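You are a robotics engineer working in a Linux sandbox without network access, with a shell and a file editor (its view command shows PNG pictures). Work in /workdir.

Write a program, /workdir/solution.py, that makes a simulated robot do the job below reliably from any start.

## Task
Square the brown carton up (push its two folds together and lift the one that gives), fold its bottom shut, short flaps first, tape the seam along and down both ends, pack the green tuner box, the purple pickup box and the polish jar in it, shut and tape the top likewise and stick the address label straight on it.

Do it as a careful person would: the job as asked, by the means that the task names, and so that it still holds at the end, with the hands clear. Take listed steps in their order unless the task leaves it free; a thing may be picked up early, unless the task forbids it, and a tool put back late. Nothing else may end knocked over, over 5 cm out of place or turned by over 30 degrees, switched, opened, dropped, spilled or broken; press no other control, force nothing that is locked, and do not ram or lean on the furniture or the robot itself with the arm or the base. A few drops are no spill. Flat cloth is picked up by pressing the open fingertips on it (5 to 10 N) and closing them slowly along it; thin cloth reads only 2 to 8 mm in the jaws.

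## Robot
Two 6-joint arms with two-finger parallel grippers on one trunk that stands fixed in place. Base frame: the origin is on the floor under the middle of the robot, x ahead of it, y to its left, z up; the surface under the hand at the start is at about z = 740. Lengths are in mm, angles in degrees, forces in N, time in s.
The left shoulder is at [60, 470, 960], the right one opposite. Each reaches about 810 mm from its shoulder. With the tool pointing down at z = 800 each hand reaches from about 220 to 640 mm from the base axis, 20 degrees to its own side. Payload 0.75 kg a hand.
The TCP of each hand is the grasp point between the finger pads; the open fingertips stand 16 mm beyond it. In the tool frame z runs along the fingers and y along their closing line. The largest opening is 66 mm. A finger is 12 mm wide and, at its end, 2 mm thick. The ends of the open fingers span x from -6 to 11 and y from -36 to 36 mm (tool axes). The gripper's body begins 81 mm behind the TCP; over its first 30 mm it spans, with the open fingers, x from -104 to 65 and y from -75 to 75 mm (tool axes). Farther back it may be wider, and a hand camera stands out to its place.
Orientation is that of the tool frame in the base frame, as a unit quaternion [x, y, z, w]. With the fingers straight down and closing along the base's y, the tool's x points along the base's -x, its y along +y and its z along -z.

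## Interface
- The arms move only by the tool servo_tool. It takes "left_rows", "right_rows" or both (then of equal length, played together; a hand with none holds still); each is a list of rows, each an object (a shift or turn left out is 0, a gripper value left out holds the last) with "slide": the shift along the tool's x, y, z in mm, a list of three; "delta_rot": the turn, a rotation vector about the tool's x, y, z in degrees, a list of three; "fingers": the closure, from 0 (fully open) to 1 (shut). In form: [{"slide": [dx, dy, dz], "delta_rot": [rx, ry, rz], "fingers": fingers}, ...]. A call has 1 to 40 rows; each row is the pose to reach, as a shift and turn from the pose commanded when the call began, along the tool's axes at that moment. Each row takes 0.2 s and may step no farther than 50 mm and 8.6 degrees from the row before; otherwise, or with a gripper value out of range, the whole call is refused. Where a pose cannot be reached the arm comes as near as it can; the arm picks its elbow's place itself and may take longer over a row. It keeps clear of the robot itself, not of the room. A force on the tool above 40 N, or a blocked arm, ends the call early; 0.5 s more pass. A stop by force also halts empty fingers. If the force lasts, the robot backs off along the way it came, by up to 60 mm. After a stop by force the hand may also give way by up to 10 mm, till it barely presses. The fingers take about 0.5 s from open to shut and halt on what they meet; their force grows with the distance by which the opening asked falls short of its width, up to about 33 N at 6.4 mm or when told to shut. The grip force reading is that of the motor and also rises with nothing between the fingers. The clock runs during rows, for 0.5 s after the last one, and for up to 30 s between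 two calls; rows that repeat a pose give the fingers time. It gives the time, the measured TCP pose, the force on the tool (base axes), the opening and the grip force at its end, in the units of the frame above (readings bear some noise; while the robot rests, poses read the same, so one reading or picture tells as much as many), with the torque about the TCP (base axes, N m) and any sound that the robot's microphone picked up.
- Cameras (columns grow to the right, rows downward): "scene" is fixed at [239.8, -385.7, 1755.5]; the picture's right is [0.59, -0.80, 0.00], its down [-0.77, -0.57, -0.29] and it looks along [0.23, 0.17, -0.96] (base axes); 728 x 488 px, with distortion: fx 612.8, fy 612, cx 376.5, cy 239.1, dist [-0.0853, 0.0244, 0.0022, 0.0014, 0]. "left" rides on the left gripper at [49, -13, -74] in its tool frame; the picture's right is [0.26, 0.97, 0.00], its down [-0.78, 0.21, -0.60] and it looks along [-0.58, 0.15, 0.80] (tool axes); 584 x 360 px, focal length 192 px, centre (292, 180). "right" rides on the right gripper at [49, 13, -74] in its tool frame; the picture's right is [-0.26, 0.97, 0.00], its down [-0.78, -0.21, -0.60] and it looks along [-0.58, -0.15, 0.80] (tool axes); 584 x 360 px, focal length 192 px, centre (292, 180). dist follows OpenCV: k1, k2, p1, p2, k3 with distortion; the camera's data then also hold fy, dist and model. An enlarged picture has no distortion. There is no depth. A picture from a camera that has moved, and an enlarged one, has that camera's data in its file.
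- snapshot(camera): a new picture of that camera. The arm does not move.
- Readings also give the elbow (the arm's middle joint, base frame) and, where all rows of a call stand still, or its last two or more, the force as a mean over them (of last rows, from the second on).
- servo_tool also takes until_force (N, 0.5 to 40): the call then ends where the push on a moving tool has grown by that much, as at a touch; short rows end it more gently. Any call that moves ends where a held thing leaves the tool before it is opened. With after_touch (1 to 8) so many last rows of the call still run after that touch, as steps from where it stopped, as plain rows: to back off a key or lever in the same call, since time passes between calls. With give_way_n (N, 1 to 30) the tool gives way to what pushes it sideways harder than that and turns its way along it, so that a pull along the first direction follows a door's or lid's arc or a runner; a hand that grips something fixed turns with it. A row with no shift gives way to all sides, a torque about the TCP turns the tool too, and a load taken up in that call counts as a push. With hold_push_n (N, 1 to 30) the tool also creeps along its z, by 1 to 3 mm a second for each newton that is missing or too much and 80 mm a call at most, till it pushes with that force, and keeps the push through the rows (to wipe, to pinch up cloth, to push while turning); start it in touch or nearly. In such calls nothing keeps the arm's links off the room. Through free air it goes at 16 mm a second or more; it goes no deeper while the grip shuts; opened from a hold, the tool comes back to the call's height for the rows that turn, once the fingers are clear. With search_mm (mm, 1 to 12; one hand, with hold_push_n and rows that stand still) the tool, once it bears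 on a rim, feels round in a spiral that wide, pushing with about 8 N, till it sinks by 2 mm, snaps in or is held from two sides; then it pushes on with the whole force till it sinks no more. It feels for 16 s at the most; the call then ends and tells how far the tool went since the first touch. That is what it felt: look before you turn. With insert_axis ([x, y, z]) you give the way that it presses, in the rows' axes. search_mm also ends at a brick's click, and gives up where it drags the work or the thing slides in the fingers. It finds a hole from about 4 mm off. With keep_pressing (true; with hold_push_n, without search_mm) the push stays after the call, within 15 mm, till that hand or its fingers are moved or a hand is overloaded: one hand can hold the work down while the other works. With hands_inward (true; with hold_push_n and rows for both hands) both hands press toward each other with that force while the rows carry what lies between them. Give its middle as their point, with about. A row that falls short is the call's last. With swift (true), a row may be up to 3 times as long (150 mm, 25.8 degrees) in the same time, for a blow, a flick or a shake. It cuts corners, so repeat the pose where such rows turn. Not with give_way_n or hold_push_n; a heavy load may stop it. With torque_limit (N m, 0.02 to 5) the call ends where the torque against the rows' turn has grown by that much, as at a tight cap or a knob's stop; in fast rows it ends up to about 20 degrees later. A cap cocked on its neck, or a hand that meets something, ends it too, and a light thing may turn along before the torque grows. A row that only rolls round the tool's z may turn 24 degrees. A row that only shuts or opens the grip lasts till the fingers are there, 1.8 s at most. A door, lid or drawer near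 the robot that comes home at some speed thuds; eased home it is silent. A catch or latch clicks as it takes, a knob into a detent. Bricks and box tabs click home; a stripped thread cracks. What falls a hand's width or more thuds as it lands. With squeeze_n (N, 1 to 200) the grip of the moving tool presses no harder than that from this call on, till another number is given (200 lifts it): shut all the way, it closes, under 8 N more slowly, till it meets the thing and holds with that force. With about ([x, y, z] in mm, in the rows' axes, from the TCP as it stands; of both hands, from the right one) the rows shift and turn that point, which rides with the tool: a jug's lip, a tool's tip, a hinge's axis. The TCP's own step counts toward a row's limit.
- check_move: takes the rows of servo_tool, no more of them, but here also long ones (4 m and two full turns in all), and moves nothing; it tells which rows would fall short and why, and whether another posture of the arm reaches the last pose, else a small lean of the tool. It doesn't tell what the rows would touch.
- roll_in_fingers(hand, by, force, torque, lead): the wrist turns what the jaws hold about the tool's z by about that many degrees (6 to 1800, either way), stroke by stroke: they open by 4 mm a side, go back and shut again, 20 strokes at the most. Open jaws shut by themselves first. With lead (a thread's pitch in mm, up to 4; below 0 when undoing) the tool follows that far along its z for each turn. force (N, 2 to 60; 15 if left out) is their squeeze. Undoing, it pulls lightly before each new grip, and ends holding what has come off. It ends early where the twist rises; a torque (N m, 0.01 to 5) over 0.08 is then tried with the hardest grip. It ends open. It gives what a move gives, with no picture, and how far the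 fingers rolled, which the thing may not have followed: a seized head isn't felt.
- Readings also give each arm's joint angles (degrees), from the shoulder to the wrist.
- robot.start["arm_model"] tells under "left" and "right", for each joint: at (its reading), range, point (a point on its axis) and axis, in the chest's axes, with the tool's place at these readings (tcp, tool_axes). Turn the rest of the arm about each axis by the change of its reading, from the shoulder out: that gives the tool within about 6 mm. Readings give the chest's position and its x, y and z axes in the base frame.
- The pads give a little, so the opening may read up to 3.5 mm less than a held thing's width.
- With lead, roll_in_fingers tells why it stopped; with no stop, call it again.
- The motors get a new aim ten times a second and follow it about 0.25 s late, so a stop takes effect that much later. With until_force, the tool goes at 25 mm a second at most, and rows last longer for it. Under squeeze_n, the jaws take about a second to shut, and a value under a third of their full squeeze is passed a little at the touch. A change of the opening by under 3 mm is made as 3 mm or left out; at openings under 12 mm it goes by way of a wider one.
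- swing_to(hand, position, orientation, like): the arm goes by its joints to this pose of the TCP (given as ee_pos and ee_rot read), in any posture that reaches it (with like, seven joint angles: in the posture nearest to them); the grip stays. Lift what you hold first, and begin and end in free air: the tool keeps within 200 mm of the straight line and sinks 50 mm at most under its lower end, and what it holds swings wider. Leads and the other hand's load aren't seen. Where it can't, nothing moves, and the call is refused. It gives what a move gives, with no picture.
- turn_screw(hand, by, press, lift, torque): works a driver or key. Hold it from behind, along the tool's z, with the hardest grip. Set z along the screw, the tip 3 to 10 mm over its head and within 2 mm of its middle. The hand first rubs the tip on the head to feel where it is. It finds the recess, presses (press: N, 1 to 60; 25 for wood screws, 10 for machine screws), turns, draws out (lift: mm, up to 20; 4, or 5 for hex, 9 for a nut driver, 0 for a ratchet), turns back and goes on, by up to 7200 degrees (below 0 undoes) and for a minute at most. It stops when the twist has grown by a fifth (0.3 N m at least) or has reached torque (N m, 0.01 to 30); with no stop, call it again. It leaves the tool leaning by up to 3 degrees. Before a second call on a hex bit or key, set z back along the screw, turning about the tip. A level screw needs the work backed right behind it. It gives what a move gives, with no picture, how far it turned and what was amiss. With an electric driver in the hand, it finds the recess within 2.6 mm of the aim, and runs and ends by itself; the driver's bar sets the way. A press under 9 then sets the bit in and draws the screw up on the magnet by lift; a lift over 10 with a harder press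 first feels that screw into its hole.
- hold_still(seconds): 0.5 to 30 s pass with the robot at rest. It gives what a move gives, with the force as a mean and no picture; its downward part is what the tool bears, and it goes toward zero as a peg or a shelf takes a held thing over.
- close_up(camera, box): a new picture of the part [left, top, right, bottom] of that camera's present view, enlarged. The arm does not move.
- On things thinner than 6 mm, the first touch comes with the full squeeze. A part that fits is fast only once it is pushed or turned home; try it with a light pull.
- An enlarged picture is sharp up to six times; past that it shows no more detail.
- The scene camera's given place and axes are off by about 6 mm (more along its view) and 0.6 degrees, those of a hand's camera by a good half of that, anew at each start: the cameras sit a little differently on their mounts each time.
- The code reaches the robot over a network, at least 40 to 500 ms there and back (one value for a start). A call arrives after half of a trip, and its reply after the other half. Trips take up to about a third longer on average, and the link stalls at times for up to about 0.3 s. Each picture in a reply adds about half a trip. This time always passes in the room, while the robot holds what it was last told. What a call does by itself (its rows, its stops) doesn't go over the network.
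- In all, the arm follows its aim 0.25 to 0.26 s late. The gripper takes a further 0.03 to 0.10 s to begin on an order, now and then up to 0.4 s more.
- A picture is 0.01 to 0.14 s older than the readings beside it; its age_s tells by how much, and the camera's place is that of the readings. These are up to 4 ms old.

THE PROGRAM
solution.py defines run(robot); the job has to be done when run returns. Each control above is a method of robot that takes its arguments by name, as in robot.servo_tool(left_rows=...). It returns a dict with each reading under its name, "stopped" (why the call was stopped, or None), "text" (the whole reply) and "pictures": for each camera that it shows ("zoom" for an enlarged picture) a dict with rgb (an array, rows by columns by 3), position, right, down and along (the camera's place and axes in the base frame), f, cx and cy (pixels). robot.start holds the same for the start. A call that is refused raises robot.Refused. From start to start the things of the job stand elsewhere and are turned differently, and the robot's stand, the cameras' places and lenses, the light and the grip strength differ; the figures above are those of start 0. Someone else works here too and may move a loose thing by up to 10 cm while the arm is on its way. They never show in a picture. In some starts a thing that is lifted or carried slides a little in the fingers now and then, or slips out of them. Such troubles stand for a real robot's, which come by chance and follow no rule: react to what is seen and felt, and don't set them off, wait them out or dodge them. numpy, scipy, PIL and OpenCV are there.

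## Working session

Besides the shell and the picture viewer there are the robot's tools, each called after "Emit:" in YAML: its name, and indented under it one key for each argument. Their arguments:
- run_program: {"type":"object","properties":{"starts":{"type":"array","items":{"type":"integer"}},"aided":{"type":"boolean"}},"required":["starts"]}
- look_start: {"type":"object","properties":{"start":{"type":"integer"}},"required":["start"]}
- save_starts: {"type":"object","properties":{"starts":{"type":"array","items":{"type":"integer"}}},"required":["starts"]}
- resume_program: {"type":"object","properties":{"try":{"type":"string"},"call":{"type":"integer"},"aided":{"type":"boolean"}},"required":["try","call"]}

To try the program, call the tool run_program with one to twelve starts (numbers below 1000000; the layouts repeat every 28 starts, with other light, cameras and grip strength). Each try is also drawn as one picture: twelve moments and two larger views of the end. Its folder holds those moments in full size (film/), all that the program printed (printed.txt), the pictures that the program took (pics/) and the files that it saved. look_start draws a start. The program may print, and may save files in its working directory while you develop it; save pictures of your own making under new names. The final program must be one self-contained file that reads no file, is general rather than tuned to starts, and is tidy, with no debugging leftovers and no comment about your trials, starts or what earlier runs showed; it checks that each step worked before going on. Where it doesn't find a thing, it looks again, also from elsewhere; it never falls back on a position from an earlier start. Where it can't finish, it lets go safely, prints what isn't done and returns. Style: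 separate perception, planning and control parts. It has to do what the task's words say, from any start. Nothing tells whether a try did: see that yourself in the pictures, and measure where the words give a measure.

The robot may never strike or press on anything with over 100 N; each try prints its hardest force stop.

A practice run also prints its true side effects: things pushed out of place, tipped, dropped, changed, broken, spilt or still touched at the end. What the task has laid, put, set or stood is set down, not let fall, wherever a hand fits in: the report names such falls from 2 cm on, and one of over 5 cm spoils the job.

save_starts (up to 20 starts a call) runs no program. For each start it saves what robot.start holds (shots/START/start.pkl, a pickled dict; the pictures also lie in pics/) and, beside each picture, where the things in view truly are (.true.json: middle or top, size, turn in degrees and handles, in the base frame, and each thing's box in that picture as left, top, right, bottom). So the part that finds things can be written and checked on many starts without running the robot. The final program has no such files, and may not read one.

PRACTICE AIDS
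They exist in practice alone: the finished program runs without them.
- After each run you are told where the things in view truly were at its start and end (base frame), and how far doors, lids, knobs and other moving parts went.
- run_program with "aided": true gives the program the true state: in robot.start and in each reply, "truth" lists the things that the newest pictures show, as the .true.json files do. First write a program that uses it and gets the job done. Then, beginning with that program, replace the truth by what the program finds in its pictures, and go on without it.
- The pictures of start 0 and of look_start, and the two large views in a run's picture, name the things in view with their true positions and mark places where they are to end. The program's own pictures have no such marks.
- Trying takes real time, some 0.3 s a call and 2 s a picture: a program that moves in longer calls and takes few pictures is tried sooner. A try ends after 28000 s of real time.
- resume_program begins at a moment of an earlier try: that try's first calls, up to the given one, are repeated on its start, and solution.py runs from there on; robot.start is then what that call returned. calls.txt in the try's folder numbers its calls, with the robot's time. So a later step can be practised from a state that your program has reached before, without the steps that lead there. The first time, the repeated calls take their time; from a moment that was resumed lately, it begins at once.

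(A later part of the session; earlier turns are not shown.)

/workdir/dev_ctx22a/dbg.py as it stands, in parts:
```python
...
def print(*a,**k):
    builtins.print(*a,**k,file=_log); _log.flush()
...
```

Emit:
run_program:
  starts: [218,203,196,214,215,208,216,205,202,220]
  aided: false

```text
start 218: the program ran to its end; ended at 1207 s after 598 calls; force stops 0; side effects: none; picture: runs/104_start218/film.png
truly, at the start (base frame, mm): brown carton middle [500.0, -168.0, 742.0], turned -115.0 degrees; green tuner box middle [454.0, 132.0, 757.0], turned -8.0 degrees; brown carton inside top [459.0, -149.0, 828.0], turned -115.0 degrees; purple pickup box middle [413.0, 21.0, 759.0], turned -163.0 degrees; polish jar middle [437.0, 255.0, 761.0], turned -67.0 degrees; address label middle [611.0, 44.0, 815.0], turned -86.0 degrees; brown carton back bottom flap middle [343.0, -282.0, 752.0], turned to 0.0 degrees (shut 90.0, open 0.0); brown carton front bottom flap middle [415.0, -128.0, 742.0], turned to 0.0 degrees (shut 90.0, open 0.0); brown carton right bottom flap middle [331.0, -315.0, 745.0], turned to -0.0 degrees (shut 90.0, open 0.0); brown carton back wall middle [427.0, -322.0, 752.0], turned to 178.0 degrees (shut 90.0, open 0.0); brown carton left bottom flap middle [433.0, -98.0, 749.0], turned to 0.0 degrees (shut 90.0, open 0.0); brown carton left wall middle [515.0, -136.0, 749.0], turned to 2.0 degrees (shut 90.0, open 0.0); brown carton back top flap middle [512.0, -362.0, 752.0], turned to 0.0 degrees (shut 90.0, open 0.0); brown carton front top flap middle [585.0, -208.0, 742.0], turned to 0.0 degrees (shut 90.0, open 0.0); brown carton left top flap middle [596.0, -175.0, 749.0], turned to 0.0 degrees (shut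 90.0, open 0.0); label feeder middle [670.0, 49.0, 777.0], turned -86.0 degrees
truly, at the end (base frame, mm): brown carton middle [510.0, -153.0, 792.0], turned -54.0 degrees; address label middle [457.0, -167.0, 845.0], turned -147.0 degrees; brown carton left top flap middle [392.0, -139.0, 839.0], turned to 90.0 degrees (shut 90.0, open 0.0); brown carton right top flap middle [485.0, -266.0, 839.0], turned to 90.0 degrees (shut 90.0, open 0.0); brown carton left wall middle [367.0, -104.0, 792.0], turned to 91.0 degrees (shut 90.0, open 0.0); red tape gun middle [525.0, -534.0, 769.0], turned 9.0 degrees; brown carton back top flap middle [402.0, -227.0, 843.0], turned to 90.0 degrees (shut 90.0, open 0.0); brown carton front top flap middle [475.0, -178.0, 843.0], turned to 90.2 degrees (shut 90.0, open 0.0); brown carton right wall middle [510.0, -301.0, 792.0], turned to 91.0 degrees (shut 90.0, open 0.0); brown carton back wall middle [367.0, -252.0, 792.0], turned to 89.0 degrees (shut 90.0, open 0.0); label feeder middle [670.0, 49.0, 777.0], turned -86.0 degrees
truly, parts that move: brown carton back bottom flap turns from 90 (shut) to 0 (open) degrees: 0 at the start, -1.5 to 90.3 on the way, 90 at the end; brown carton front bottom flap turns from 90 (shut) to 0 (open) degrees: 0 at the start, -1.5 to 90.3 on the way, 90 at the end; brown carton right bottom flap turns from 90 (shut) to 0 (open) degrees: -0 at the start, -3.2 to 109.3 on the way, 89.7 at the end; brown carton back wall turns from 90 (shut) to 0 (open) degrees: 178 at the start, 45 to 178 on the way, 89 at the end; brown carton left bottom flap turns from 90 (shut) to 0 (open) degrees: 0 at the start, 0 to 116.1 on the way, 89.7 at the end; brown carton left wall turns from 90 (shut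) to 0 (open) degrees: 2 at the start, 2 to 135 on the way, 91 at the end; brown carton back top flap turns from 90 (shut) to 0 (open) degrees: 0 at the start, -1.3 to 90.3 on the way, 90 at the end; brown carton front top flap turns from 90 (shut) to 0 (open) degrees: 0 at the start, -1.5 to 90.3 on the way, 90.2 at the end
The carton is packed, taped and labelled.

start 203: the program ran to its end; ended at 1023 s after 574 calls; force stops 1, the hardest at 40 N; side effects: none; picture: runs/104_start203/film.png
truly, at the start (base frame, mm): brown carton middle [453.0, -127.0, 742.0], turned -102.0 degrees; green tuner box middle [477.0, 205.0, 757.0], turned -22.0 degrees; brown carton inside top [410.0, -117.0, 828.0], turned -102.0 degrees; purple pickup box middle [381.0, 73.0, 759.0], turned 147.0 degrees; polish jar middle [502.0, 91.0, 761.0], turned -152.0 degrees; address label middle [616.0, 142.0, 815.0], turned -114.0 degrees; brown carton front bottom flap middle [362.0, -107.0, 742.0], turned to 0.0 degrees (shut 90.0, open 0.0); brown carton left bottom flap middle [373.0, -73.0, 749.0], turned to 0.0 degrees (shut 90.0, open 0.0); brown carton back bottom flap middle [326.0, -273.0, 752.0], turned to 0.0 degrees (shut 90.0, open 0.0); brown carton left wall middle [461.0, -92.0, 749.0], turned to 2.0 degrees (shut 90.0, open 0.0); brown carton back wall middle [418.0, -293.0, 752.0], turned to 178.0 degrees (shut 90.0, open 0.0); brown carton left top flap middle [549.0, -111.0, 749.0], turned to 0.0 degrees (shut 90.0, open 0.0); brown carton front top flap middle [545.0, -146.0, 742.0], turned to 0.0 degrees (shut 90.0, open 0.0); brown carton back top flap middle [509.0, -312.0, 752.0], turned to 0.0 degrees (shut 90.0, open 0.0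)
truly, at the end (base frame, mm): brown carton middle [503.0, -167.0, 792.0], turned -55.0 degrees; address label middle [459.0, -181.0, 845.0], turned -149.0 degrees; brown carton left top flap middle [386.0, -152.0, 839.0], turned to 90.0 degrees (shut 90.0, open 0.0); brown carton right top flap middle [477.0, -280.0, 839.0], turned to 90.0 degrees (shut 90.0, open 0.0); brown carton left wall middle [361.0, -116.0, 792.0], turned to 91.0 degrees (shut 90.0, open 0.0); brown carton back top flap middle [395.0, -240.0, 843.0], turned to 90.0 degrees (shut 90.0, open 0.0); brown carton right wall middle [501.0, -316.0, 792.0], turned to 91.0 degrees (shut 90.0, open 0.0); brown carton front top flap middle [468.0, -192.0, 843.0], turned to 90.2 degrees (shut 90.0, open 0.0); red tape gun middle [563.0, -537.0, 769.0], turned 15.0 degrees; brown carton back wall middle [360.0, -265.0, 792.0], turned to 89.0 degrees (shut 90.0, open 0.0); label feeder middle [671.0, 118.0, 777.0], turned -114.0 degrees
truly, parts that move: brown carton front bottom flap turns from 90 (shut) to 0 (open) degrees: 0 at the start, -0.4 to 90.3 on the way, 90 at the end; brown carton left bottom flap turns from 90 (shut) to 0 (open) degrees: 0 at the start, -0.4 to 110.9 on the way, 89.7 at the end; brown carton back bottom flap turns from 90 (shut) to 0 (open) degrees: 0 at the start, -1.4 to 90.3 on the way, 90 at the end; brown carton left wall turns from 90 (shut) to 0 (open) degrees: 2 at the start, 2 to 134.9 on the way, 91 at the end; brown carton back wall turns from 90 (shut) to 0 (open) degrees: 178 at the start, 45.1 to 178 on the way, 89 at the end; brown carton left top flap turns from 90 (shut) to 0 (open) degrees: 0 at the start, -4.4 to 102.5 on the way, 90 at the end; brown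 carton front top flap turns from 90 (shut) to 0 (open) degrees: 0 at the start, -1.6 to 90.3 on the way, 90.2 at the end; brown carton back top flap turns from 90 (shut) to 0 (open) degrees: 0 at the start, -1.2 to 90.3 on the way, 90 at the end
The carton is packed, taped and labelled.

start 196: the program ran to its end; ended at 1131 s after 622 calls; force stops 0; side effects: none; picture: runs/104_start196/film.png
truly, at the start (base frame, mm): brown carton middle [441.0, -182.0, 742.0], turned -95.0 degrees; green tuner box middle [456.0, 71.0, 757.0], turned -52.0 degrees; brown carton inside top [396.0, -178.0, 828.0], turned -95.0 degrees; purple pickup box middle [313.0, 33.0, 759.0], turned 162.0 degrees; polish jar middle [379.0, 247.0, 761.0], turned -64.0 degrees; address label middle [569.0, 83.0, 815.0], turned -117.0 degrees; brown carton front bottom flap middle [347.0, -174.0, 742.0], turned to 0.0 degrees (shut 90.0, open 0.0); brown carton left bottom flap middle [354.0, -140.0, 749.0], turned to 0.0 degrees (shut 90.0, open 0.0); brown carton left wall middle [444.0, -147.0, 749.0], turned to 2.0 degrees (shut 90.0, open 0.0); brown carton back bottom flap middle [334.0, -344.0, 752.0], turned to 0.0 degrees (shut 90.0, open 0.0); brown carton back wall middle [427.0, -351.0, 752.0], turned to 178.0 degrees (shut 90.0, open 0.0); brown carton right bottom flap middle [335.0, -379.0, 745.0], turned to -0.0 degrees (shut 90.0, open 0.0); brown carton left top flap middle [533.0, -154.0, 749.0], turned to 0.0 degrees (shut 90.0, open 0.0); brown carton front top flap middle [534.0, -190.0, 742.0], turned to 0.0 degrees (shut 90.0, open 0.0); label feeder middle [623.0, 56.0, 777.0], turned -117.0 degrees; brown carton back top flap middle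 [521.0, -359.0, 752.0], turned to 0.0 degrees (shut 90.0, open 0.0)
truly, at the end (base frame, mm): brown carton middle [519.0, -154.0, 792.0], turned -59.0 degrees; address label middle [478.0, -181.0, 845.0], turned -149.0 degrees; brown carton left top flap middle [406.0, -132.0, 839.0], turned to 89.9 degrees (shut 90.0, open 0.0); brown carton right top flap middle [485.0, -268.0, 839.0], turned to 89.9 degrees (shut 90.0, open 0.0); brown carton left wall middle [382.0, -96.0, 792.0], turned to 88.6 degrees (shut 90.0, open 0.0); brown carton back top flap middle [409.0, -224.0, 843.0], turned to 90.0 degrees (shut 90.0, open 0.0); brown carton front top flap middle [482.0, -176.0, 843.0], turned to 90.1 degrees (shut 90.0, open 0.0); brown carton right wall middle [508.0, -305.0, 792.0], turned to 88.6 degrees (shut 90.0, open 0.0); label feeder middle [623.0, 56.0, 777.0], turned -117.0 degrees; red tape gun middle [532.0, -617.0, 769.0], turned 4.0 degrees; brown carton back wall middle [372.0, -247.0, 792.0], turned to 91.4 degrees (shut 90.0, open 0.0); brown carton front bottom flap middle [482.0, -176.0, 742.0], turned to 90.0 degrees (shut 90.0, open 0.0); brown carton back bottom flap middle [409.0, -224.0, 742.0], turned to 90.0 degrees (shut 90.0, open 0.0)
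truly, parts that move: brown carton front bottom flap turns from 90 (shut) to 0 (open) degrees: 0 at the start, -1.6 to 90.3 on the way, 90 at the end; brown carton left bottom flap turns from 90 (shut) to 0 (open) degrees: 0 at the start, -0.9 to 117.5 on the way, 89.7 at the end; brown carton left wall turns from 90 (shut) to 0 (open) degrees: 2 at the start, 2 to 135 on the way, 88.6 at the end; brown carton back bottom flap turns from 90 (shut) to 0 (open) degrees: 0 at the start, -2.1 to 90.3 on the way, 90 at the end; brown carton back wall turns from 90 (shut) to 0 (open) degrees: 178 at the start, 45 to 178 on the way, 91.4 at the end; brown carton right bottom flap turns from 90 (shut) to 0 (open) degrees: -0 at the start, -0.2 to 104.3 on the way, 89.7 at the end; brown carton left top flap turns from 90 (shut) to 0 (open) degrees: 0 at the start, -0.2 to 102.5 on the way, 89.9 at the end; brown carton front top flap turns from 90 (shut) to 0 (open) degrees: 0 at the start, -0.9 to 90.3 on the way, 90.1 at the end
The carton is packed, taped and labelled.

start 214: the program ran to its end; ended at 1224 s after 601 calls; force stops 2, the hardest at 50 N; side effects: none; picture: runs/104_start214/film.png
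truly, at the start (base frame, mm): brown carton middle [384.0, -204.0, 742.0], turned -89.0 degrees; green tuner box middle [342.0, 198.0, 757.0], turned -109.0 degrees; brown carton inside top [339.0, -205.0, 828.0], turned -89.0 degrees; purple pickup box middle [303.0, -5.0, 759.0], turned 116.0 degrees; polish jar middle [432.0, 168.0, 761.0], turned 179.0 degrees; address label middle [392.0, 16.0, 815.0], turned -101.0 degrees; brown carton back top flap middle [481.0, -372.0, 752.0], turned to 0.0 degrees (shut 90.0, open 0.0); brown carton front top flap middle [478.0, -203.0, 742.0], turned to 0.0 degrees (shut 90.0, open 0.0); brown carton back wall middle [387.0, -374.0, 752.0], turned to 178.0 degrees (shut 90.0, open 0.0); label feeder middle [451.0, 5.0, 777.0], turned -101.0 degrees; brown carton left top flap middle [473.0, -167.0, 749.0], turned to 0.0 degrees (shut 90.0, open 0.0); brown carton left wall middle [383.0, -169.0, 749.0], turned to 2.0 degrees (shut 90.0, open 0.0); brown carton right top flap middle [477.0, -408.0, 745.0], turned to -0.0 degrees (shut 90.0, open 0.0); brown carton right wall middle [387.0, -409.0, 745.0], turned to 2.0 degrees (shut 90.0, open 0.0); brown carton back bottom flap middle [293.0, -375.0, 752.0], turned to 0.0 degrees (shut 90.0, open 0.0); leaflet middle [698.0, -178.0, 873.0], turned -90.0 degrees
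truly, at the end (base frame, mm): brown carton middle [484.0, -181.0, 792.0], turned -52.0 degrees; address label middle [438.0, -198.0, 845.0], turned -142.0 degrees; label feeder middle [451.0, 5.0, 777.0], turned -101.0 degrees; brown carton left top flap middle [365.0, -170.0, 839.0], turned to 89.9 degrees (shut 90.0, open 0.0); brown carton right top flap middle [463.0, -293.0, 839.0], turned to 89.9 degrees (shut 90.0, open 0.0); brown carton left wall middle [339.0, -135.0, 792.0], turned to 92.0 degrees (shut 90.0, open 0.0); brown carton back top flap middle [377.0, -256.0, 843.0], turned to 90.0 degrees (shut 90.0, open 0.0); red tape gun middle [418.0, -677.0, 769.0], turned 7.0 degrees; brown carton front top flap middle [450.0, -207.0, 843.0], turned to 90.2 degrees (shut 90.0, open 0.0); brown carton right wall middle [488.0, -328.0, 792.0], turned to 92.0 degrees (shut 90.0, open 0.0); brown carton back wall middle [343.0, -282.0, 792.0], turned to 88.0 degrees (shut 90.0, open 0.0); brown carton back bottom flap middle [377.0, -256.0, 742.0], turned to 90.0 degrees (shut 90.0, open 0.0)
truly, parts that move: brown carton back top flap turns from 90 (shut) to 0 (open) degrees: 0 at the start, -1.5 to 90.3 on the way, 90 at the end; brown carton front top flap turns from 90 (shut) to 0 (open) degrees: 0 at the start, -1.7 to 90.3 on the way, 90.2 at the end; brown carton back wall turns from 90 (shut) to 0 (open) degrees: 178 at the start, 45 to 178 on the way, 88 at the end; brown carton left top flap turns from 90 (shut) to 0 (open) degrees: 0 at the start, 0 to 102.5 on the way, 89.9 at the end; brown carton left wall turns from 90 (shut) to 0 (open) degrees: 2 at the start, 2 to 135 on the way, 92 at the end; brown carton right top flap turns from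 90 (shut) to 0 (open) degrees: -0 at the start, -0.9 to 103 on the way, 89.9 at the end; brown carton right wall turns from 90 (shut) to 0 (open) degrees: 2 at the start, 2 to 135 on the way, 92 at the end; brown carton back bottom flap turns from 90 (shut) to 0 (open) degrees: 0 at the start, -1.8 to 90.3 on the way, 90 at the end
The carton is packed, taped and labelled.

start 215: the program ran to its end; ended at 1275 s after 592 calls; force stops 0; side effects: none; picture: runs/104_start215/film.png
truly, at the start (base frame, mm): brown carton middle [318.0, -164.0, 742.0], turned -70.0 degrees; green tuner box middle [387.0, 226.0, 757.0], turned 53.0 degrees; brown carton inside top [276.0, -179.0, 828.0], turned -70.0 degrees; purple pickup box middle [331.0, 44.0, 759.0], turned 92.0 degrees; polish jar middle [281.0, 309.0, 761.0], turned -52.0 degrees; address label middle [410.0, 50.0, 815.0], turned -73.0 degrees; label feeder middle [467.0, 68.0, 777.0], turned -73.0 degrees; brown carton back wall middle [376.0, -323.0, 752.0], turned to 178.0 degrees (shut 90.0, open 0.0); brown carton left top flap middle [390.0, -100.0, 749.0], turned to 0.0 degrees (shut 90.0, open 0.0); brown carton left wall middle [306.0, -131.0, 749.0], turned to 2.0 degrees (shut 90.0, open 0.0); brown carton back top flap middle [464.0, -291.0, 752.0], turned to 0.0 degrees (shut 90.0, open 0.0); brown carton front top flap middle [406.0, -132.0, 742.0], turned to 0.0 degrees (shut 90.0, open 0.0); brown carton back bottom flap middle [288.0, -356.0, 752.0], turned to 0.0 degrees (shut 90.0, open 0.0); brown carton front bottom flap middle [230.0, -196.0, 742.0], turned to 0.0 degrees (shut 90.0, open 0.0); brown carton left bottom flap middle [221.0, -162.0, 749.0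], turned to 0.0 degrees (shut 90.0, open 0.0); leaflet middle [698.0, -129.0, 873.0], turned -102.0 degrees
truly, at the end (base frame, mm): brown carton middle [460.0, -130.0, 792.0], turned -49.0 degrees; address label middle [428.0, -160.0, 845.0], turned -139.0 degrees; brown carton left top flap middle [343.0, -128.0, 839.0], turned to 89.9 degrees (shut 90.0, open 0.0); label feeder middle [467.0, 68.0, 777.0], turned -73.0 degrees; brown carton right top flap middle [446.0, -247.0, 839.0], turned to 89.9 degrees (shut 90.0, open 0.0); brown carton left wall middle [314.0, -96.0, 792.0], turned to 89.6 degrees (shut 90.0, open 0.0); brown carton back top flap middle [362.0, -217.0, 843.0], turned to 90.0 degrees (shut 90.0, open 0.0); brown carton front top flap middle [427.0, -159.0, 843.0], turned to 90.2 degrees (shut 90.0, open 0.0); brown carton right wall middle [474.0, -280.0, 792.0], turned to 89.6 degrees (shut 90.0, open 0.0); brown carton back wall middle [329.0, -245.0, 792.0], turned to 90.4 degrees (shut 90.0, open 0.0); red tape gun middle [475.0, -620.0, 769.0], turned 15.0 degrees
truly, parts that move: brown carton back wall turns from 90 (shut) to 0 (open) degrees: 178 at the start, 45 to 178 on the way, 90.4 at the end; brown carton left top flap turns from 90 (shut) to 0 (open) degrees: 0 at the start, -0.2 to 102.5 on the way, 89.9 at the end; brown carton left wall turns from 90 (shut) to 0 (open) degrees: 2 at the start, 2 to 135 on the way, 89.6 at the end; brown carton back top flap turns from 90 (shut) to 0 (open) degrees: 0 at the start, -1 to 90.3 on the way, 90 at the end; brown carton front top flap turns from 90 (shut) to 0 (open) degrees: 0 at the start, -1.6 to 90.3 on the way, 90.2 at the end; brown carton back bottom flap turns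 from 90 (shut) to 0 (open) degrees: 0 at the start, -1.5 to 90.3 on the way, 90 at the end; brown carton front bottom flap turns from 90 (shut) to 0 (open) degrees: 0 at the start, -1.1 to 90.3 on the way, 90 at the end; brown carton left bottom flap turns from 90 (shut) to 0 (open) degrees: 0 at the start, 0 to 113.3 on the way, 89.7 at the end
The carton is packed, taped and labelled.

start 208: the program ran to its end; ended at 1035 s after 586 calls; force stops 0; side effects: none; picture: runs/104_start208/film.png
truly, at the start (base frame, mm): brown carton middle [415.0, -204.0, 742.0], turned -97.0 degrees; green tuner box middle [304.0, 134.0, 757.0], turned -65.0 degrees; brown carton inside top [371.0, -199.0, 828.0], turned -97.0 degrees; purple pickup box middle [341.0, 10.0, 759.0], turned -11.0 degrees; polish jar middle [473.0, 264.0, 761.0], turned -149.0 degrees; address label middle [459.0, 62.0, 815.0], turned -57.0 degrees; label feeder middle [510.0, 95.0, 777.0], turned -57.0 degrees; brown carton left bottom flap middle [330.0, -158.0, 749.0], turned to 0.0 degrees (shut 90.0, open 0.0); brown carton front bottom flap middle [322.0, -193.0, 742.0], turned to 0.0 degrees (shut 90.0, open 0.0); brown carton left wall middle [419.0, -169.0, 749.0], turned to 2.0 degrees (shut 90.0, open 0.0); brown carton back bottom flap middle [301.0, -361.0, 752.0], turned to 0.0 degrees (shut 90.0, open 0.0); brown carton left top flap middle [509.0, -180.0, 749.0], turned to 0.0 degrees (shut 90.0, open 0.0); brown carton front top flap middle [508.0, -216.0, 742.0], turned to 0.0 degrees (shut 90.0, open 0.0); brown carton back wall middle [394.0, -373.0, 752.0], turned to 178.0 degrees (shut 90.0, open 0.0); brown carton right bottom flap middle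 [301.0, -397.0, 745.0], turned to -0.0 degrees (shut 90.0, open 0.0); brown carton right wall middle [390.0, -408.0, 745.0], turned to 2.0 degrees (shut 90.0, open 0.0)
truly, at the end (base frame, mm): brown carton middle [499.0, -161.0, 792.0], turned -53.0 degrees; address label middle [453.0, -179.0, 845.0], turned -145.0 degrees; brown carton left top flap middle [382.0, -151.0, 839.0], turned to 90.0 degrees (shut 90.0, open 0.0); label feeder middle [510.0, 95.0, 777.0], turned -57.0 degrees; brown carton right top flap middle [477.0, -276.0, 839.0], turned to 90.0 degrees (shut 90.0, open 0.0); brown carton left wall middle [356.0, -116.0, 792.0], turned to 90.4 degrees (shut 90.0, open 0.0); red tape gun middle [461.0, -621.0, 769.0], turned -10.0 degrees; brown carton back top flap middle [394.0, -239.0, 843.0], turned to 90.0 degrees (shut 90.0, open 0.0); brown carton front top flap middle [465.0, -187.0, 843.0], turned to 90.3 degrees (shut 90.0, open 0.0); brown carton right wall middle [503.0, -311.0, 792.0], turned to 90.4 degrees (shut 90.0, open 0.0); brown carton back wall middle [360.0, -265.0, 792.0], turned to 89.6 degrees (shut 90.0, open 0.0); brown carton back bottom flap middle [394.0, -239.0, 742.0], turned to 90.0 degrees (shut 90.0, open 0.0)
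truly, parts that move: brown carton left bottom flap turns from 90 (shut) to 0 (open) degrees: 0 at the start, -1.3 to 112.3 on the way, 89.7 at the end; brown carton front bottom flap turns from 90 (shut) to 0 (open) degrees: 0 at the start, -0.4 to 90.3 on the way, 90 at the end; brown carton left wall turns from 90 (shut) to 0 (open) degrees: 2 at the start, 2 to 135 on the way, 90.4 at the end; brown carton back bottom flap turns from 90 (shut) to 0 (open) degrees: 0 at the start, -1.6 to 90.3 on the way, 90 at the end; brown carton left top flap turns from 90 (shut) to 0 (open) degrees: 0 at the start, -0.4 to 102.5 on the way, 90 at the end; brown carton front top flap turns from 90 (shut) to 0 (open) degrees: 0 at the start, -2.5 to 90.3 on the way, 90.3 at the end; brown carton back wall turns from 90 (shut) to 0 (open) degrees: 178 at the start, 45 to 178 on the way, 89.6 at the end; brown carton right bottom flap turns from 90 (shut) to 0 (open) degrees: -0 at the start, -1 to 110.3 on the way, 89.7 at the end
The carton is packed, taped and labelled.

start 216: the program ran to its end; ended at 1176 s after 595 calls; force stops 0; side effects: none; picture: runs/104_start216/film.png
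truly, at the start (base frame, mm): brown carton middle [476.0, -262.0, 742.0], turned -78.0 degrees; green tuner box middle [429.0, 22.0, 757.0], turned 112.0 degrees; brown carton inside top [433.0, -271.0, 828.0], turned -78.0 degrees; purple pickup box middle [557.0, 158.0, 759.0], turned -62.0 degrees; polish jar middle [395.0, 188.0, 761.0], turned -71.0 degrees; address label middle [573.0, 7.0, 815.0], turned -88.0 degrees; brown carton front bottom flap middle [385.0, -282.0, 742.0], turned to 0.0 degrees (shut 90.0, open 0.0); brown carton left bottom flap middle [381.0, -246.0, 749.0], turned to 0.0 degrees (shut 90.0, open 0.0); brown carton back bottom flap middle [420.0, -448.0, 752.0], turned to 0.0 degrees (shut 90.0, open 0.0); brown carton left wall middle [469.0, -227.0, 749.0], turned to 2.0 degrees (shut 90.0, open 0.0); brown carton back wall middle [512.0, -428.0, 752.0], turned to 178.0 degrees (shut 90.0, open 0.0); brown carton right bottom flap middle [431.0, -481.0, 745.0], turned to -0.0 degrees (shut 90.0, open 0.0); brown carton left top flap middle [557.0, -209.0, 749.0], turned to 0.0 degrees (shut 90.0, open 0.0); brown carton front top flap middle [568.0, -242.0, 742.0], turned to 0.0 degrees (shut 90.0, open 0.0); brown carton back top flap middle [604.0, -408.0, 752.0], turned to 0.0 degrees (shut 90.0, open 0.0); label feeder middle [633.0, 9.0, 777.0], turned -88.0 degrees
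truly, at the end (base frame, mm): brown carton middle [491.0, -164.0, 792.0], turned -54.0 degrees; address label middle [446.0, -178.0, 845.0], turned -147.0 degrees; brown carton left top flap middle [373.0, -149.0, 839.0], turned to 90.0 degrees (shut 90.0, open 0.0); brown carton right top flap middle [466.0, -276.0, 839.0], turned to 90.0 degrees (shut 90.0, open 0.0); brown carton left wall middle [348.0, -114.0, 792.0], turned to 91.1 degrees (shut 90.0, open 0.0); brown carton back top flap middle [383.0, -237.0, 843.0], turned to 90.0 degrees (shut 90.0, open 0.0); brown carton front top flap middle [456.0, -189.0, 843.0], turned to 90.2 degrees (shut 90.0, open 0.0); brown carton right wall middle [490.0, -312.0, 792.0], turned to 91.1 degrees (shut 90.0, open 0.0); brown carton back wall middle [348.0, -262.0, 792.0], turned to 88.9 degrees (shut 90.0, open 0.0); label feeder middle [633.0, 9.0, 777.0], turned -88.0 degrees; red tape gun middle [569.0, -643.0, 769.0], turned -2.0 degrees
truly, parts that move: brown carton front bottom flap turns from 90 (shut) to 0 (open) degrees: 0 at the start, -1.5 to 90.3 on the way, 90 at the end; brown carton left bottom flap turns from 90 (shut) to 0 (open) degrees: 0 at the start, -0.7 to 116.1 on the way, 89.7 at the end; brown carton back bottom flap turns from 90 (shut) to 0 (open) degrees: 0 at the start, -1.3 to 90.3 on the way, 90 at the end; brown carton left wall turns from 90 (shut) to 0 (open) degrees: 2 at the start, 2 to 135 on the way, 91.1 at the end; brown carton back wall turns from 90 (shut) to 0 (open) degrees: 178 at the start, 45 to 178 on the way, 88.9 at the end; brown carton right bottom flap turns from 90 (shut) to 0 (open) degrees: -0 at the start, -1.3 to 109.9 on the way, 89.7 at the end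; brown carton left top flap turns from 90 (shut) to 0 (open) degrees: 0 at the start, -1.4 to 102.5 on the way, 90 at the end; brown carton front top flap turns from 90 (shut) to 0 (open) degrees: 0 at the start, -1 to 90.3 on the way, 90.2 at the end
The carton is packed, taped and labelled.

start 205: the program ran to its end; ended at 1302 s after 633 calls; force stops 0; side effects: none; picture: runs/104_start205/film.png
truly, at the start (base frame, mm): green tuner box middle [419.0, 119.0, 757.0], turned -80.0 degrees; brown carton inside top [440.0, -117.0, 828.0], turned -101.0 degrees; purple pickup box middle [321.0, 153.0, 759.0], turned 137.0 degrees; polish jar middle [367.0, 254.0, 761.0], turned 178.0 degrees; address label middle [516.0, 75.0, 815.0], turned -90.0 degrees; brown carton left bottom flap middle [402.0, -74.0, 749.0], turned to 0.0 degrees (shut 90.0, open 0.0); brown carton front bottom flap middle [392.0, -108.0, 742.0], turned to 0.0 degrees (shut 90.0, open 0.0); brown carton left wall middle [490.0, -91.0, 749.0], turned to 2.0 degrees (shut 90.0, open 0.0); brown carton back bottom flap middle [360.0, -275.0, 752.0], turned to 0.0 degrees (shut 90.0, open 0.0); brown carton right bottom flap middle [357.0, -310.0, 745.0], turned to -0.0 degrees (shut 90.0, open 0.0); brown carton back wall middle [452.0, -292.0, 752.0], turned to 178.0 degrees (shut 90.0, open 0.0); brown carton left top flap middle [579.0, -108.0, 749.0], turned to 0.0 degrees (shut 90.0, open 0.0); brown carton right wall middle [445.0, -327.0, 745.0], turned to 2.0 degrees (shut 90.0, open 0.0); brown carton front top flap middle [576.0, -143.0, 742.0], turned to 0.0 degrees (shut 90.0, open 0.0); label feeder middle [576.0, 75.0, 777.0], turned -90.0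 degrees; brown carton back top flap middle [544.0, -310.0, 752.0], turned to 0.0 degrees (shut 90.0, open 0.0)
truly, at the end (base frame, mm): brown carton middle [512.0, -147.0, 792.0], turned -54.0 degrees; address label middle [467.0, -161.0, 845.0], turned -147.0 degrees; brown carton left top flap middle [395.0, -135.0, 839.0], turned to 90.0 degrees (shut 90.0, open 0.0); brown carton left wall middle [369.0, -100.0, 792.0], turned to 90.5 degrees (shut 90.0, open 0.0); brown carton right top flap middle [488.0, -261.0, 839.0], turned to 90.0 degrees (shut 90.0, open 0.0); red tape gun middle [476.0, -599.0, 769.0], turned 4.0 degrees; brown carton front top flap middle [477.0, -173.0, 843.0], turned to 90.3 degrees (shut 90.0, open 0.0); brown carton back top flap middle [406.0, -223.0, 843.0], turned to 90.0 degrees (shut 90.0, open 0.0); label feeder middle [576.0, 75.0, 777.0], turned -90.0 degrees; brown carton right wall middle [514.0, -296.0, 792.0], turned to 90.5 degrees (shut 90.0, open 0.0); brown carton back wall middle [371.0, -249.0, 792.0], turned to 89.5 degrees (shut 90.0, open 0.0); brown carton back bottom flap middle [406.0, -223.0, 742.0], turned to 90.0 degrees (shut 90.0, open 0.0)
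truly, parts that move: brown carton left bottom flap turns from 90 (shut) to 0 (open) degrees: 0 at the start, -2.4 to 119.9 on the way, 89.7 at the end; brown carton front bottom flap turns from 90 (shut) to 0 (open) degrees: 0 at the start, -0.8 to 90.3 on the way, 90 at the end; brown carton left wall turns from 90 (shut) to 0 (open) degrees: 2 at the start, 2 to 135 on the way, 90.5 at the end; brown carton back bottom flap turns from 90 (shut) to 0 (open) degrees: 0 at the start, -1.4 to 90.3 on the way, 90 at the end; brown carton right bottom flap turns from 90 (shut) to 0 (open) degrees: -0 at the start, -1 to 109.2 on the way, 89.7 at the end; brown carton back wall turns from 90 (shut) to 0 (open) degrees: 178 at the start, 45 to 178 on the way, 89.5 at the end; brown carton left top flap turns from 90 (shut) to 0 (open) degrees: 0 at the start, -0.4 to 102.5 on the way, 90 at the end; brown carton right wall turns from 90 (shut) to 0 (open) degrees: 2 at the start, 2 to 135 on the way, 90.5 at the end
The carton is packed, taped and labelled.

start 202: the program ran to its end; ended at 1142 s after 583 calls; force stops 0; side effects: none; picture: runs/104_start202/film.png
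truly, at the start (base frame, mm): brown carton middle [483.0, -187.0, 742.0], turned -107.0 degrees; green tuner box middle [362.0, 57.0, 757.0], turned -145.0 degrees; brown carton inside top [440.0, -174.0, 828.0], turned -107.0 degrees; purple pickup box middle [479.0, 245.0, 759.0], turned -129.0 degrees; polish jar middle [350.0, 220.0, 761.0], turned -36.0 degrees; address label middle [542.0, 64.0, 815.0], turned -85.0 degrees; brown carton left bottom flap middle [407.0, -127.0, 749.0], turned to 0.0 degrees (shut 90.0, open 0.0); brown carton front bottom flap middle [393.0, -160.0, 742.0], turned to 0.0 degrees (shut 90.0, open 0.0); brown carton left wall middle [493.0, -153.0, 749.0], turned to 2.0 degrees (shut 90.0, open 0.0); brown carton back bottom flap middle [344.0, -323.0, 752.0], turned to 0.0 degrees (shut 90.0, open 0.0); brown carton back wall middle [434.0, -349.0, 752.0], turned to 178.0 degrees (shut 90.0, open 0.0); label feeder middle [602.0, 69.0, 777.0], turned -85.0 degrees; brown carton right bottom flap middle [338.0, -358.0, 745.0], turned to -0.0 degrees (shut 90.0, open 0.0); brown carton left top flap middle [579.0, -178.0, 749.0], turned to 0.0 degrees (shut 90.0, open 0.0); brown carton front top flap middle [573.0, -213.0, 742.0], turned to 0.0 degrees (shut 90.0, open 0.0); brown carton right wall middle [424.0, -383.0, 745.0], turned to 2.0 degrees (shut 90.0, open 0.0)
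truly, at the end (base frame, mm): brown carton middle [503.0, -163.0, 792.0], turned -54.0 degrees; address label middle [456.0, -179.0, 845.0], turned -146.0 degrees; brown carton left top flap middle [386.0, -150.0, 839.0], turned to 90.0 degrees (shut 90.0, open 0.0); brown carton right top flap middle [478.0, -277.0, 839.0], turned to 90.0 degrees (shut 90.0, open 0.0); brown carton left wall middle [360.0, -115.0, 792.0], turned to 90.2 degrees (shut 90.0, open 0.0); brown carton back top flap middle [396.0, -239.0, 843.0], turned to 90.0 degrees (shut 90.0, open 0.0); brown carton front top flap middle [468.0, -188.0, 843.0], turned to 90.2 degrees (shut 90.0, open 0.0); brown carton right wall middle [503.0, -312.0, 792.0], turned to 90.2 degrees (shut 90.0, open 0.0); label feeder middle [602.0, 69.0, 777.0], turned -85.0 degrees; brown carton back wall middle [361.0, -264.0, 792.0], turned to 89.8 degrees (shut 90.0, open 0.0); red tape gun middle [573.0, -557.0, 769.0], turned 9.0 degrees; brown carton back bottom flap middle [396.0, -239.0, 742.0], turned to 90.0 degrees (shut 90.0, open 0.0)
truly, parts that move: brown carton left bottom flap turns from 90 (shut) to 0 (open) degrees: 0 at the start, 0 to 113 on the way, 89.7 at the end; brown carton front bottom flap turns from 90 (shut) to 0 (open) degrees: 0 at the start, -1.9 to 90.3 on the way, 90 at the end; brown carton left wall turns from 90 (shut) to 0 (open) degrees: 2 at the start, 2 to 135 on the way, 90.2 at the end; brown carton back bottom flap turns from 90 (shut) to 0 (open) degrees: 0 at the start, -1.1 to 90.3 on the way, 90 at the end; brown carton back wall turns from 90 (shut) to 0 (open) degrees: 178 at the start, 45 to 178 on the way, 89.8 at the end; brown carton right bottom flap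 turns from 90 (shut) to 0 (open) degrees: -0 at the start, -1.4 to 106.2 on the way, 89.7 at the end; brown carton left top flap turns from 90 (shut) to 0 (open) degrees: 0 at the start, 0 to 102.5 on the way, 90 at the end; brown carton front top flap turns from 90 (shut) to 0 (open) degrees: 0 at the start, -1.3 to 90.3 on the way, 90.2 at the end
The carton is packed, taped and labelled.

start 220: the program ran to its end; ended at 1105 s after 567 calls; force stops 1, the hardest at 44 N; side effects: none; picture: runs/104_start220/film.png
truly, at the start (base frame, mm): brown carton middle [363.0, -106.0, 742.0], turned -86.0 degrees; green tuner box middle [395.0, 141.0, 757.0], turned 151.0 degrees; brown carton inside top [319.0, -109.0, 828.0], turned -86.0 degrees; purple pickup box middle [437.0, 284.0, 759.0], turned -49.0 degrees; polish jar middle [292.0, 254.0, 761.0], turned 160.0 degrees; address label middle [544.0, 189.0, 815.0], turned -96.0 degrees; brown carton left wall middle [361.0, -70.0, 749.0], turned to 2.0 degrees (shut 90.0, open 0.0); brown carton left bottom flap middle [271.0, -76.0, 749.0], turned to 0.0 degrees (shut 90.0, open 0.0); brown carton front bottom flap middle [270.0, -112.0, 742.0], turned to 0.0 degrees (shut 90.0, open 0.0); brown carton left top flap middle [451.0, -64.0, 749.0], turned to 0.0 degrees (shut 90.0, open 0.0); brown carton front top flap middle [457.0, -99.0, 742.0], turned to 0.0 degrees (shut 90.0, open 0.0); brown carton back wall middle [375.0, -275.0, 752.0], turned to 178.0 degrees (shut 90.0, open 0.0); brown carton back bottom flap middle [281.0, -281.0, 752.0], turned to 0.0 degrees (shut 90.0, open 0.0); brown carton back top flap middle [468.0, -269.0, 752.0], turned to 0.0 degrees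 (shut 90.0, open 0.0); label feeder middle [604.0, 182.0, 777.0], turned -96.0 degrees; red tape gun middle [437.0, -469.0, 769.0], turned 6.0 degrees
truly, at the end (base frame, mm): brown carton middle [496.0, -165.0, 792.0], turned -55.0 degrees; address label middle [469.0, -191.0, 845.0], turned -145.0 degrees; brown carton left top flap middle [382.0, -152.0, 839.0], turned to 89.9 degrees (shut 90.0, open 0.0); red tape gun middle [434.0, -444.0, 769.0], turned 10.0 degrees; brown carton right top flap middle [471.0, -282.0, 839.0], turned to 89.9 degrees (shut 90.0, open 0.0); brown carton back top flap middle [392.0, -244.0, 843.0], turned to 90.0 degrees (shut 90.0, open 0.0); brown carton left wall middle [356.0, -118.0, 792.0], turned to 88.6 degrees (shut 90.0, open 0.0); brown carton front top flap middle [461.0, -190.0, 843.0], turned to 90.2 degrees (shut 90.0, open 0.0); brown carton right wall middle [497.0, -317.0, 792.0], turned to 88.6 degrees (shut 90.0, open 0.0); brown carton back wall middle [357.0, -269.0, 792.0], turned to 91.4 degrees (shut 90.0, open 0.0); label feeder middle [604.0, 182.0, 777.0], turned -96.0 degrees
truly, parts that move: brown carton left wall turns from 90 (shut) to 0 (open) degrees: 2 at the start, 2 to 135 on the way, 88.6 at the end; brown carton left bottom flap turns from 90 (shut) to 0 (open) degrees: 0 at the start, 0 to 111.5 on the way, 89.7 at the end; brown carton front bottom flap turns from 90 (shut) to 0 (open) degrees: 0 at the start, -0.6 to 90.3 on the way, 90 at the end; brown carton left top flap turns from 90 (shut) to 0 (open) degrees: 0 at the start, 0 to 102.5 on the way, 89.9 at the end; brown carton front top flap turns from 90 (shut) to 0 (open) degrees: 0 at the start, -0.5 to 90.3 on the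 way, 90.2 at the end; brown carton back wall turns from 90 (shut) to 0 (open) degrees: 178 at the start, 45 to 178 on the way, 91.4 at the end; brown carton back bottom flap turns from 90 (shut) to 0 (open) degrees: 0 at the start, -2.5 to 90.3 on the way, 90 at the end; brown carton back top flap turns from 90 (shut) to 0 (open) degrees: 0 at the start, -1.4 to 90.3 on the way, 90 at the end
The carton is packed, taped and labelled.
```

```bash
cd /workdir; cp solution.py final_104.py; ls runs/104_start218 runs/104_start218/film; python3 -c "
from PIL import Image
import glob
for f in sorted(glob.glob('runs/104_start218/film/*.png'))[-3:]+['runs/104_start218/film.png']: print(f,Image.open(f).size)"; cat dev/tapes.py
```

```text
runs/104_start218:
calls.txt
film
film.png
pics
printed.txt
solution.py

runs/104_start218/film:
00_0s.png
01_87s.png
02_193s.png
03_342s.png
04_490s.png
05_632s.png
06_824s.png
07_929s.png
08_989s.png
09_1097s.png
10_1150s.png
11_1207s.png
runs/104_start218/film/09_1097s.png (640, 400)
runs/104_start218/film/10_1150s.png (640, 400)
runs/104_start218/film/11_1207s.png (640, 400)
runs/104_start218/film.png (1280, 1000)
import sys,glob,re
for r in sys.argv[1:]:
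  for d in sorted(glob.glob('/workdir/runs/%03d_*'%int(r))):
    L=open(d+'/log.txt').read()
    for m in re.finditer(r'gunfit (\S+) (\S+) (\S+)\n(?:(?!gunfit).*\n)*?  TAPE (\w+) R (\S+) L (\S+)',L):
        G=re.findall(r'gun #\d+ U(\S+) (\S+) phi (\S+) lag (\S+) w \d+ ?(.*)',m[0])
        i=max(k for k,g in enumerate(G) if int(g[2])==max(int(x[2]) for x in G))
        r0=[g for g in G if int(g[1].split(',')[0])<-120]
        xz=lambda g:'%s,%s'%(g[1].split(',')[0],g[1].split(',')[2])
        top=[g for g in G if 110<int(g[1].split(',')[0])<126 and int(g[1].split(',')[2])>0]
        print(d[-11:].replace('start',''),'sw',m[2].split(',')[1],m[4][0],'L',sum(int(x)>20 for x in m[6].split(',')[:5]),'| U',r0[-1][0],'snap'*any('snap' in g[4] for g in r0),'| ztop',top[0][1].split(',')[2] if top else '-','| U',G[i][0],' '.join('%s/%s%s'%(xz(g),g[2],'!'*('snap' in g[4])) for g in G[i:]))
```

View /workdir/runs/104_start218/film.png

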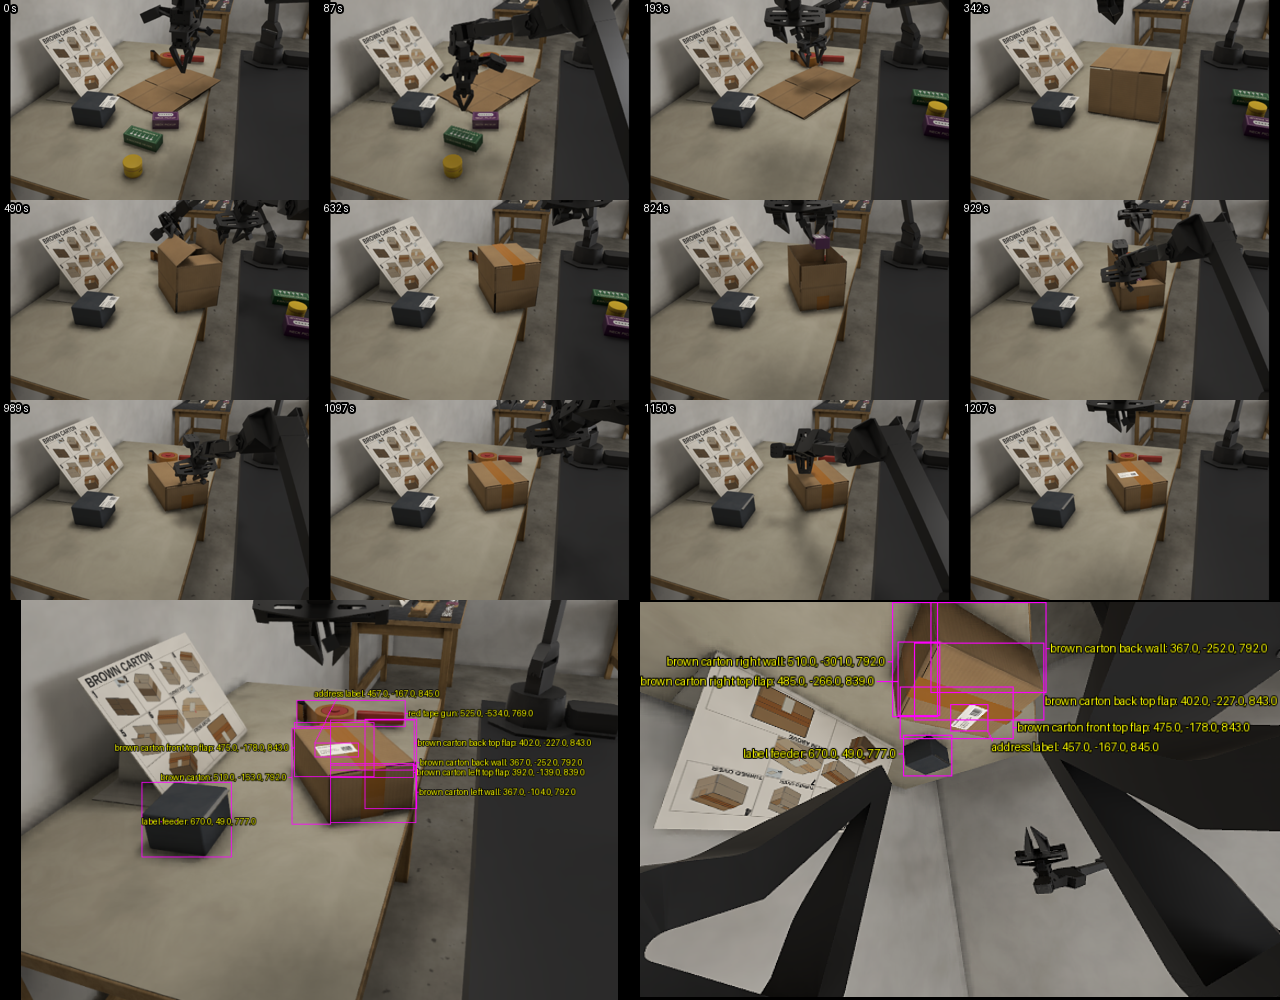

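```bash
cd /workdir; cat > dev/verify.py <<'E'
import sys,glob,json,os,re,numpy as np,cv2
def load(f):
    j=json.load(open(f[:-4]+'.json')); j['f_']=f; j['cam']=os.path.basename(f)[4:-4]; return j
def az(j): return np.degrees(np.arctan2(j['along'][1],j['along'][0]))
def crop(j,P,half,size=250,tag=''):
    im=cv2.imread(j['f_']); d=np.array(P,float)-j['position']; z=d@j['along']; u=j['cx']+j['f']*(d@j['right'])/z; v=j['cy']+j['f']*(d@j['down'])/z
    h=half*j['f']/z; M=np.array([[size/2/h,0,size/2-u*size/2/h],[0,size/2/h,size/2-v*size/2/h]])
    o=cv2.warpAffine(im,M,(size,size),flags=cv2.INTER_CUBIC)
    if j['down'][2]>0 : o=o[::-1,::-1]
    o=np.ascontiguousarray(np.clip(255*(o/max(np.percentile(o,98),60))**0.9,0,255).astype(np.uint8)); cv2.putText(o,tag+os.path.basename(j['f_'])[:5],(3,14),0,0.45,(0,255,255),1); return o
def centre(j,z):
    im=cv2.imread(j['f_']).astype(float)+6; return im
rows=[]
for d in sys.argv[1:]:
    J=[load(f) for f in sorted(glob.glob('/workdir/runs/'+d+'/pics/*.png'))]
    T=[J[i:i+3] for i in range(len(J)-2) if [x['cam'] for x in J[i:i+3]]==['left','right','scene']]
    # tape checks: right camera looks along the seam from the far right, from low
    chk=[t for t in T if 92<az(t[1])<175 and t[1]['along'][2]>-0.95 and t[1]['position'][1]<-450 and -90<az(t[0])<-5 and t[0]['position'][1]>50 and t[1]['position'][0]>500]
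    print(d,[os.path.basename(t[0]['f_'])[:3] for t in chk])
    a,b=chk[0],chk[-1]; P=(440,-200,830)
    n=lambda t:int(os.path.basename(t[0]['f_'])[:3])
    mid=[t for t in T if n(a)<n(t)<n(b)]
    def yellow(j):
        im=cv2.imread(j['f_']).astype(float)+6; d_=np.array((430,-200,790.))-j['position']; z=d_@j['along']
        if z<100: return 0
        c=crop(j,(430,-200,780),90,80).astype(float)+6; B,G,R=c[...,0],c[...,1],c[...,2]
        return min(((G/B>2.6)&(R/G<1.35)&(G>60)).sum(),((G/R>1.3)&(G>30)).sum(),((B/G>1.25)&(R/G>1.1)&(B>30)).sum())
    ins=max((j for j in J if n(a)<int(os.path.basename(j['f_'])[:3])<n(b) and j['cam']!='scene'),key=yellow)
    rows.append(np.hstack([crop(a[0],(440,-200,880),200,tag=d[-3:]+' '),crop(a[1],(440,-200,880),200),crop(ins,(430,-200,790),170),crop(b[0],P,200),crop(b[1],P,200),crop(T[-1][0],P,200),crop(T[-1][2],P,200)]))
cv2.imwrite('/workdir/tmp/m.jpg',np.vstack(rows),[1,90])
E
python3 dev/verify.py 104_start218 104_start203 104_start196 104_start214 104_start215
```

```text
104_start218 []Traceback (most recent call last):
  File "/workdir/dev/verify.py", line 20, in <module>
    a,b=chk[0],chk[-1]; P=(440,-200,830)
        ~~~^^^
IndexError: list index out of range
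```

```bash
cd /workdir; python3 - <<'E'
import sys; sys.argv=['x']
src=open('dev/verify.py').read().split('rows=[]')[0]; exec(src)
J=[load(f) for f in sorted(glob.glob('/workdir/runs/104_start218/pics/*.png'))]
T=[J[i:i+3] for i in range(len(J)-2) if [x['cam'] for x in J[i:i+3]]==['left','right','scene']]
for t in T[12:]: print(os.path.basename(t[0]['f_'])[:3],*['%d %s %.2f |'%(az(j),np.round(j['position']).astype(int),j['along'][2]) for j in t[:2]])
print(len(J))
E
```

```text
213 -50 [ 383   -2 1096] -0.18 | 12 [ 408 -310 1059] -0.61 |
223 -50 [ 379   -1 1024] -0.18 | -169 [ 510 -188 1132] -0.98 |
231 -49 [ 333   52 1057] -0.19 | -164 [ 507 -183 1073] -0.97 |
247 -49 [369  -4 945] -0.20 | -176 [ 424 -299 1140] -0.97 |
252 -49 [369  -5 946] -0.20 | -177 [ 410 -303  999] -0.96 |
260 -45 [350 -18 935] 0.03 | 79 [ 461 -380 1030] -0.73 |
267 -48 [ 190  -52 1046] -0.30 | 79 [ 447 -329 1012] -0.70 |
276 -46 [ 210 -103 1032] -0.30 | 141 [ 486 -304  997] -0.87 |
285 -48 [283 -51 972] -0.30 | 69 [ 322 -568 1206] -0.36 |
311 -88 [422 -16 938] 0.10 | 23 [ 311 -234 1132] -0.05 |
336 -48 [ 170  157 1137] -0.12 | 83 [ 396 -575 1101] -0.19 |
341 -47 [260   1 864] 0.41 | -143 [ 482 -336  985] -0.97 |
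361 -70 [ 369  230 1126] -0.27 | 71 [ 363 -507 1121] -0.36 |
366 -70 [ 364  232 1124] -0.27 | -1 [ 397 -245 1048] -0.57 |
374 -70 [ 363  233 1125] -0.27 | 13 [ 448 -313 1049] -0.61 |
387 -70 [ 378  170 1126] -0.27 | 32 [ 454 -250 1095] -0.98 |
410 -70 [ 378  170 1124] -0.28 | -79 [ 406 -120 1071] -0.88 |
433 -70 [ 378  171 1122] -0.28 | -101 [ 416 -137 1074] -0.96 |
448 -70 [ 378  171 1123] -0.28 | -74 [ 357 -187 1064] -0.74 |
458 -70 [ 378  171 1124] -0.27 | 15 [ 448 -314 1050] -0.62 |
465 -50 [ 419   -3 1014] -0.18 | 16 [ 448 -313  978] -0.62 |
475 -50 [418  -2 941] -0.18 | -68 [ 538 -166 1025] -0.32 |
483 -49 [375  48 975] -0.18 | -67 [ 538 -164  968] -0.32 |
496 -49 [412  -4 867] -0.18 | -177 [ 464 -303 1060] -0.97 |
501 -50 [411  -4 867] -0.18 | -178 [ 461 -307  921] -0.97 |
508 -44 [395 -17 852] 0.03 | 80 [ 509 -378  950] -0.73 |
515 -49 [239 -48 956] -0.23 | 78 [ 487 -329  931] -0.70 |
524 -44 [ 250 -107  946] -0.23 | 140 [ 527 -306  913] -0.87 |
533 -44 [313 -55 882] -0.24 | 71 [ 365 -567 1124] -0.36 |
559 -85 [441   3 854] 0.10 | 27 [ 354 -241 1050] -0.14 |
585 -45 [ 196  146 1052] -0.12 | 87 [ 464 -623 1055] -0.19 |
593 23 [474  41 915] -0.31 | 71 [ 363 -568 1123] -0.36 |
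603 -33 [399 -90 983] -0.51 | 71 [ 362 -568 1125] -0.36 |
606 -33 [399 -90 984] -0.51 | 71 [ 362 -568 1125] -0.36 |
612 -33 [398 -97 926] -0.50 | -88 [ 489 -189 1050] -0.94 |
628 -70 [ 374  167 1124] -0.28 | 71 [ 365 -570 1125] -0.36 |
167
```

```bash
cd /workdir; python3 - <<'E'
s=open('dev/verify.py').read()
a=s.index("    chk=["); b=s.index("\n",a)
s=s[:a]+"    chk=[t for t in T if t[1]['position'][1]<-480 and -62<az(t[0])<-15 and t[0]['position'][1]>70 and t[0]['position'][0]<300 and t[0]['position'][2]<1200]"+s[b:]
open('dev/verify.py','w').write(s)
E
python3 dev/verify.py 104_start218 104_start203 104_start196 104_start214 104_start215
```

```text
104_start218 ['336', '585']
104_start203 ['295', '565']
104_start196 ['313', '591']
104_start214 ['334', '593']
104_start215 ['331', '584']
```

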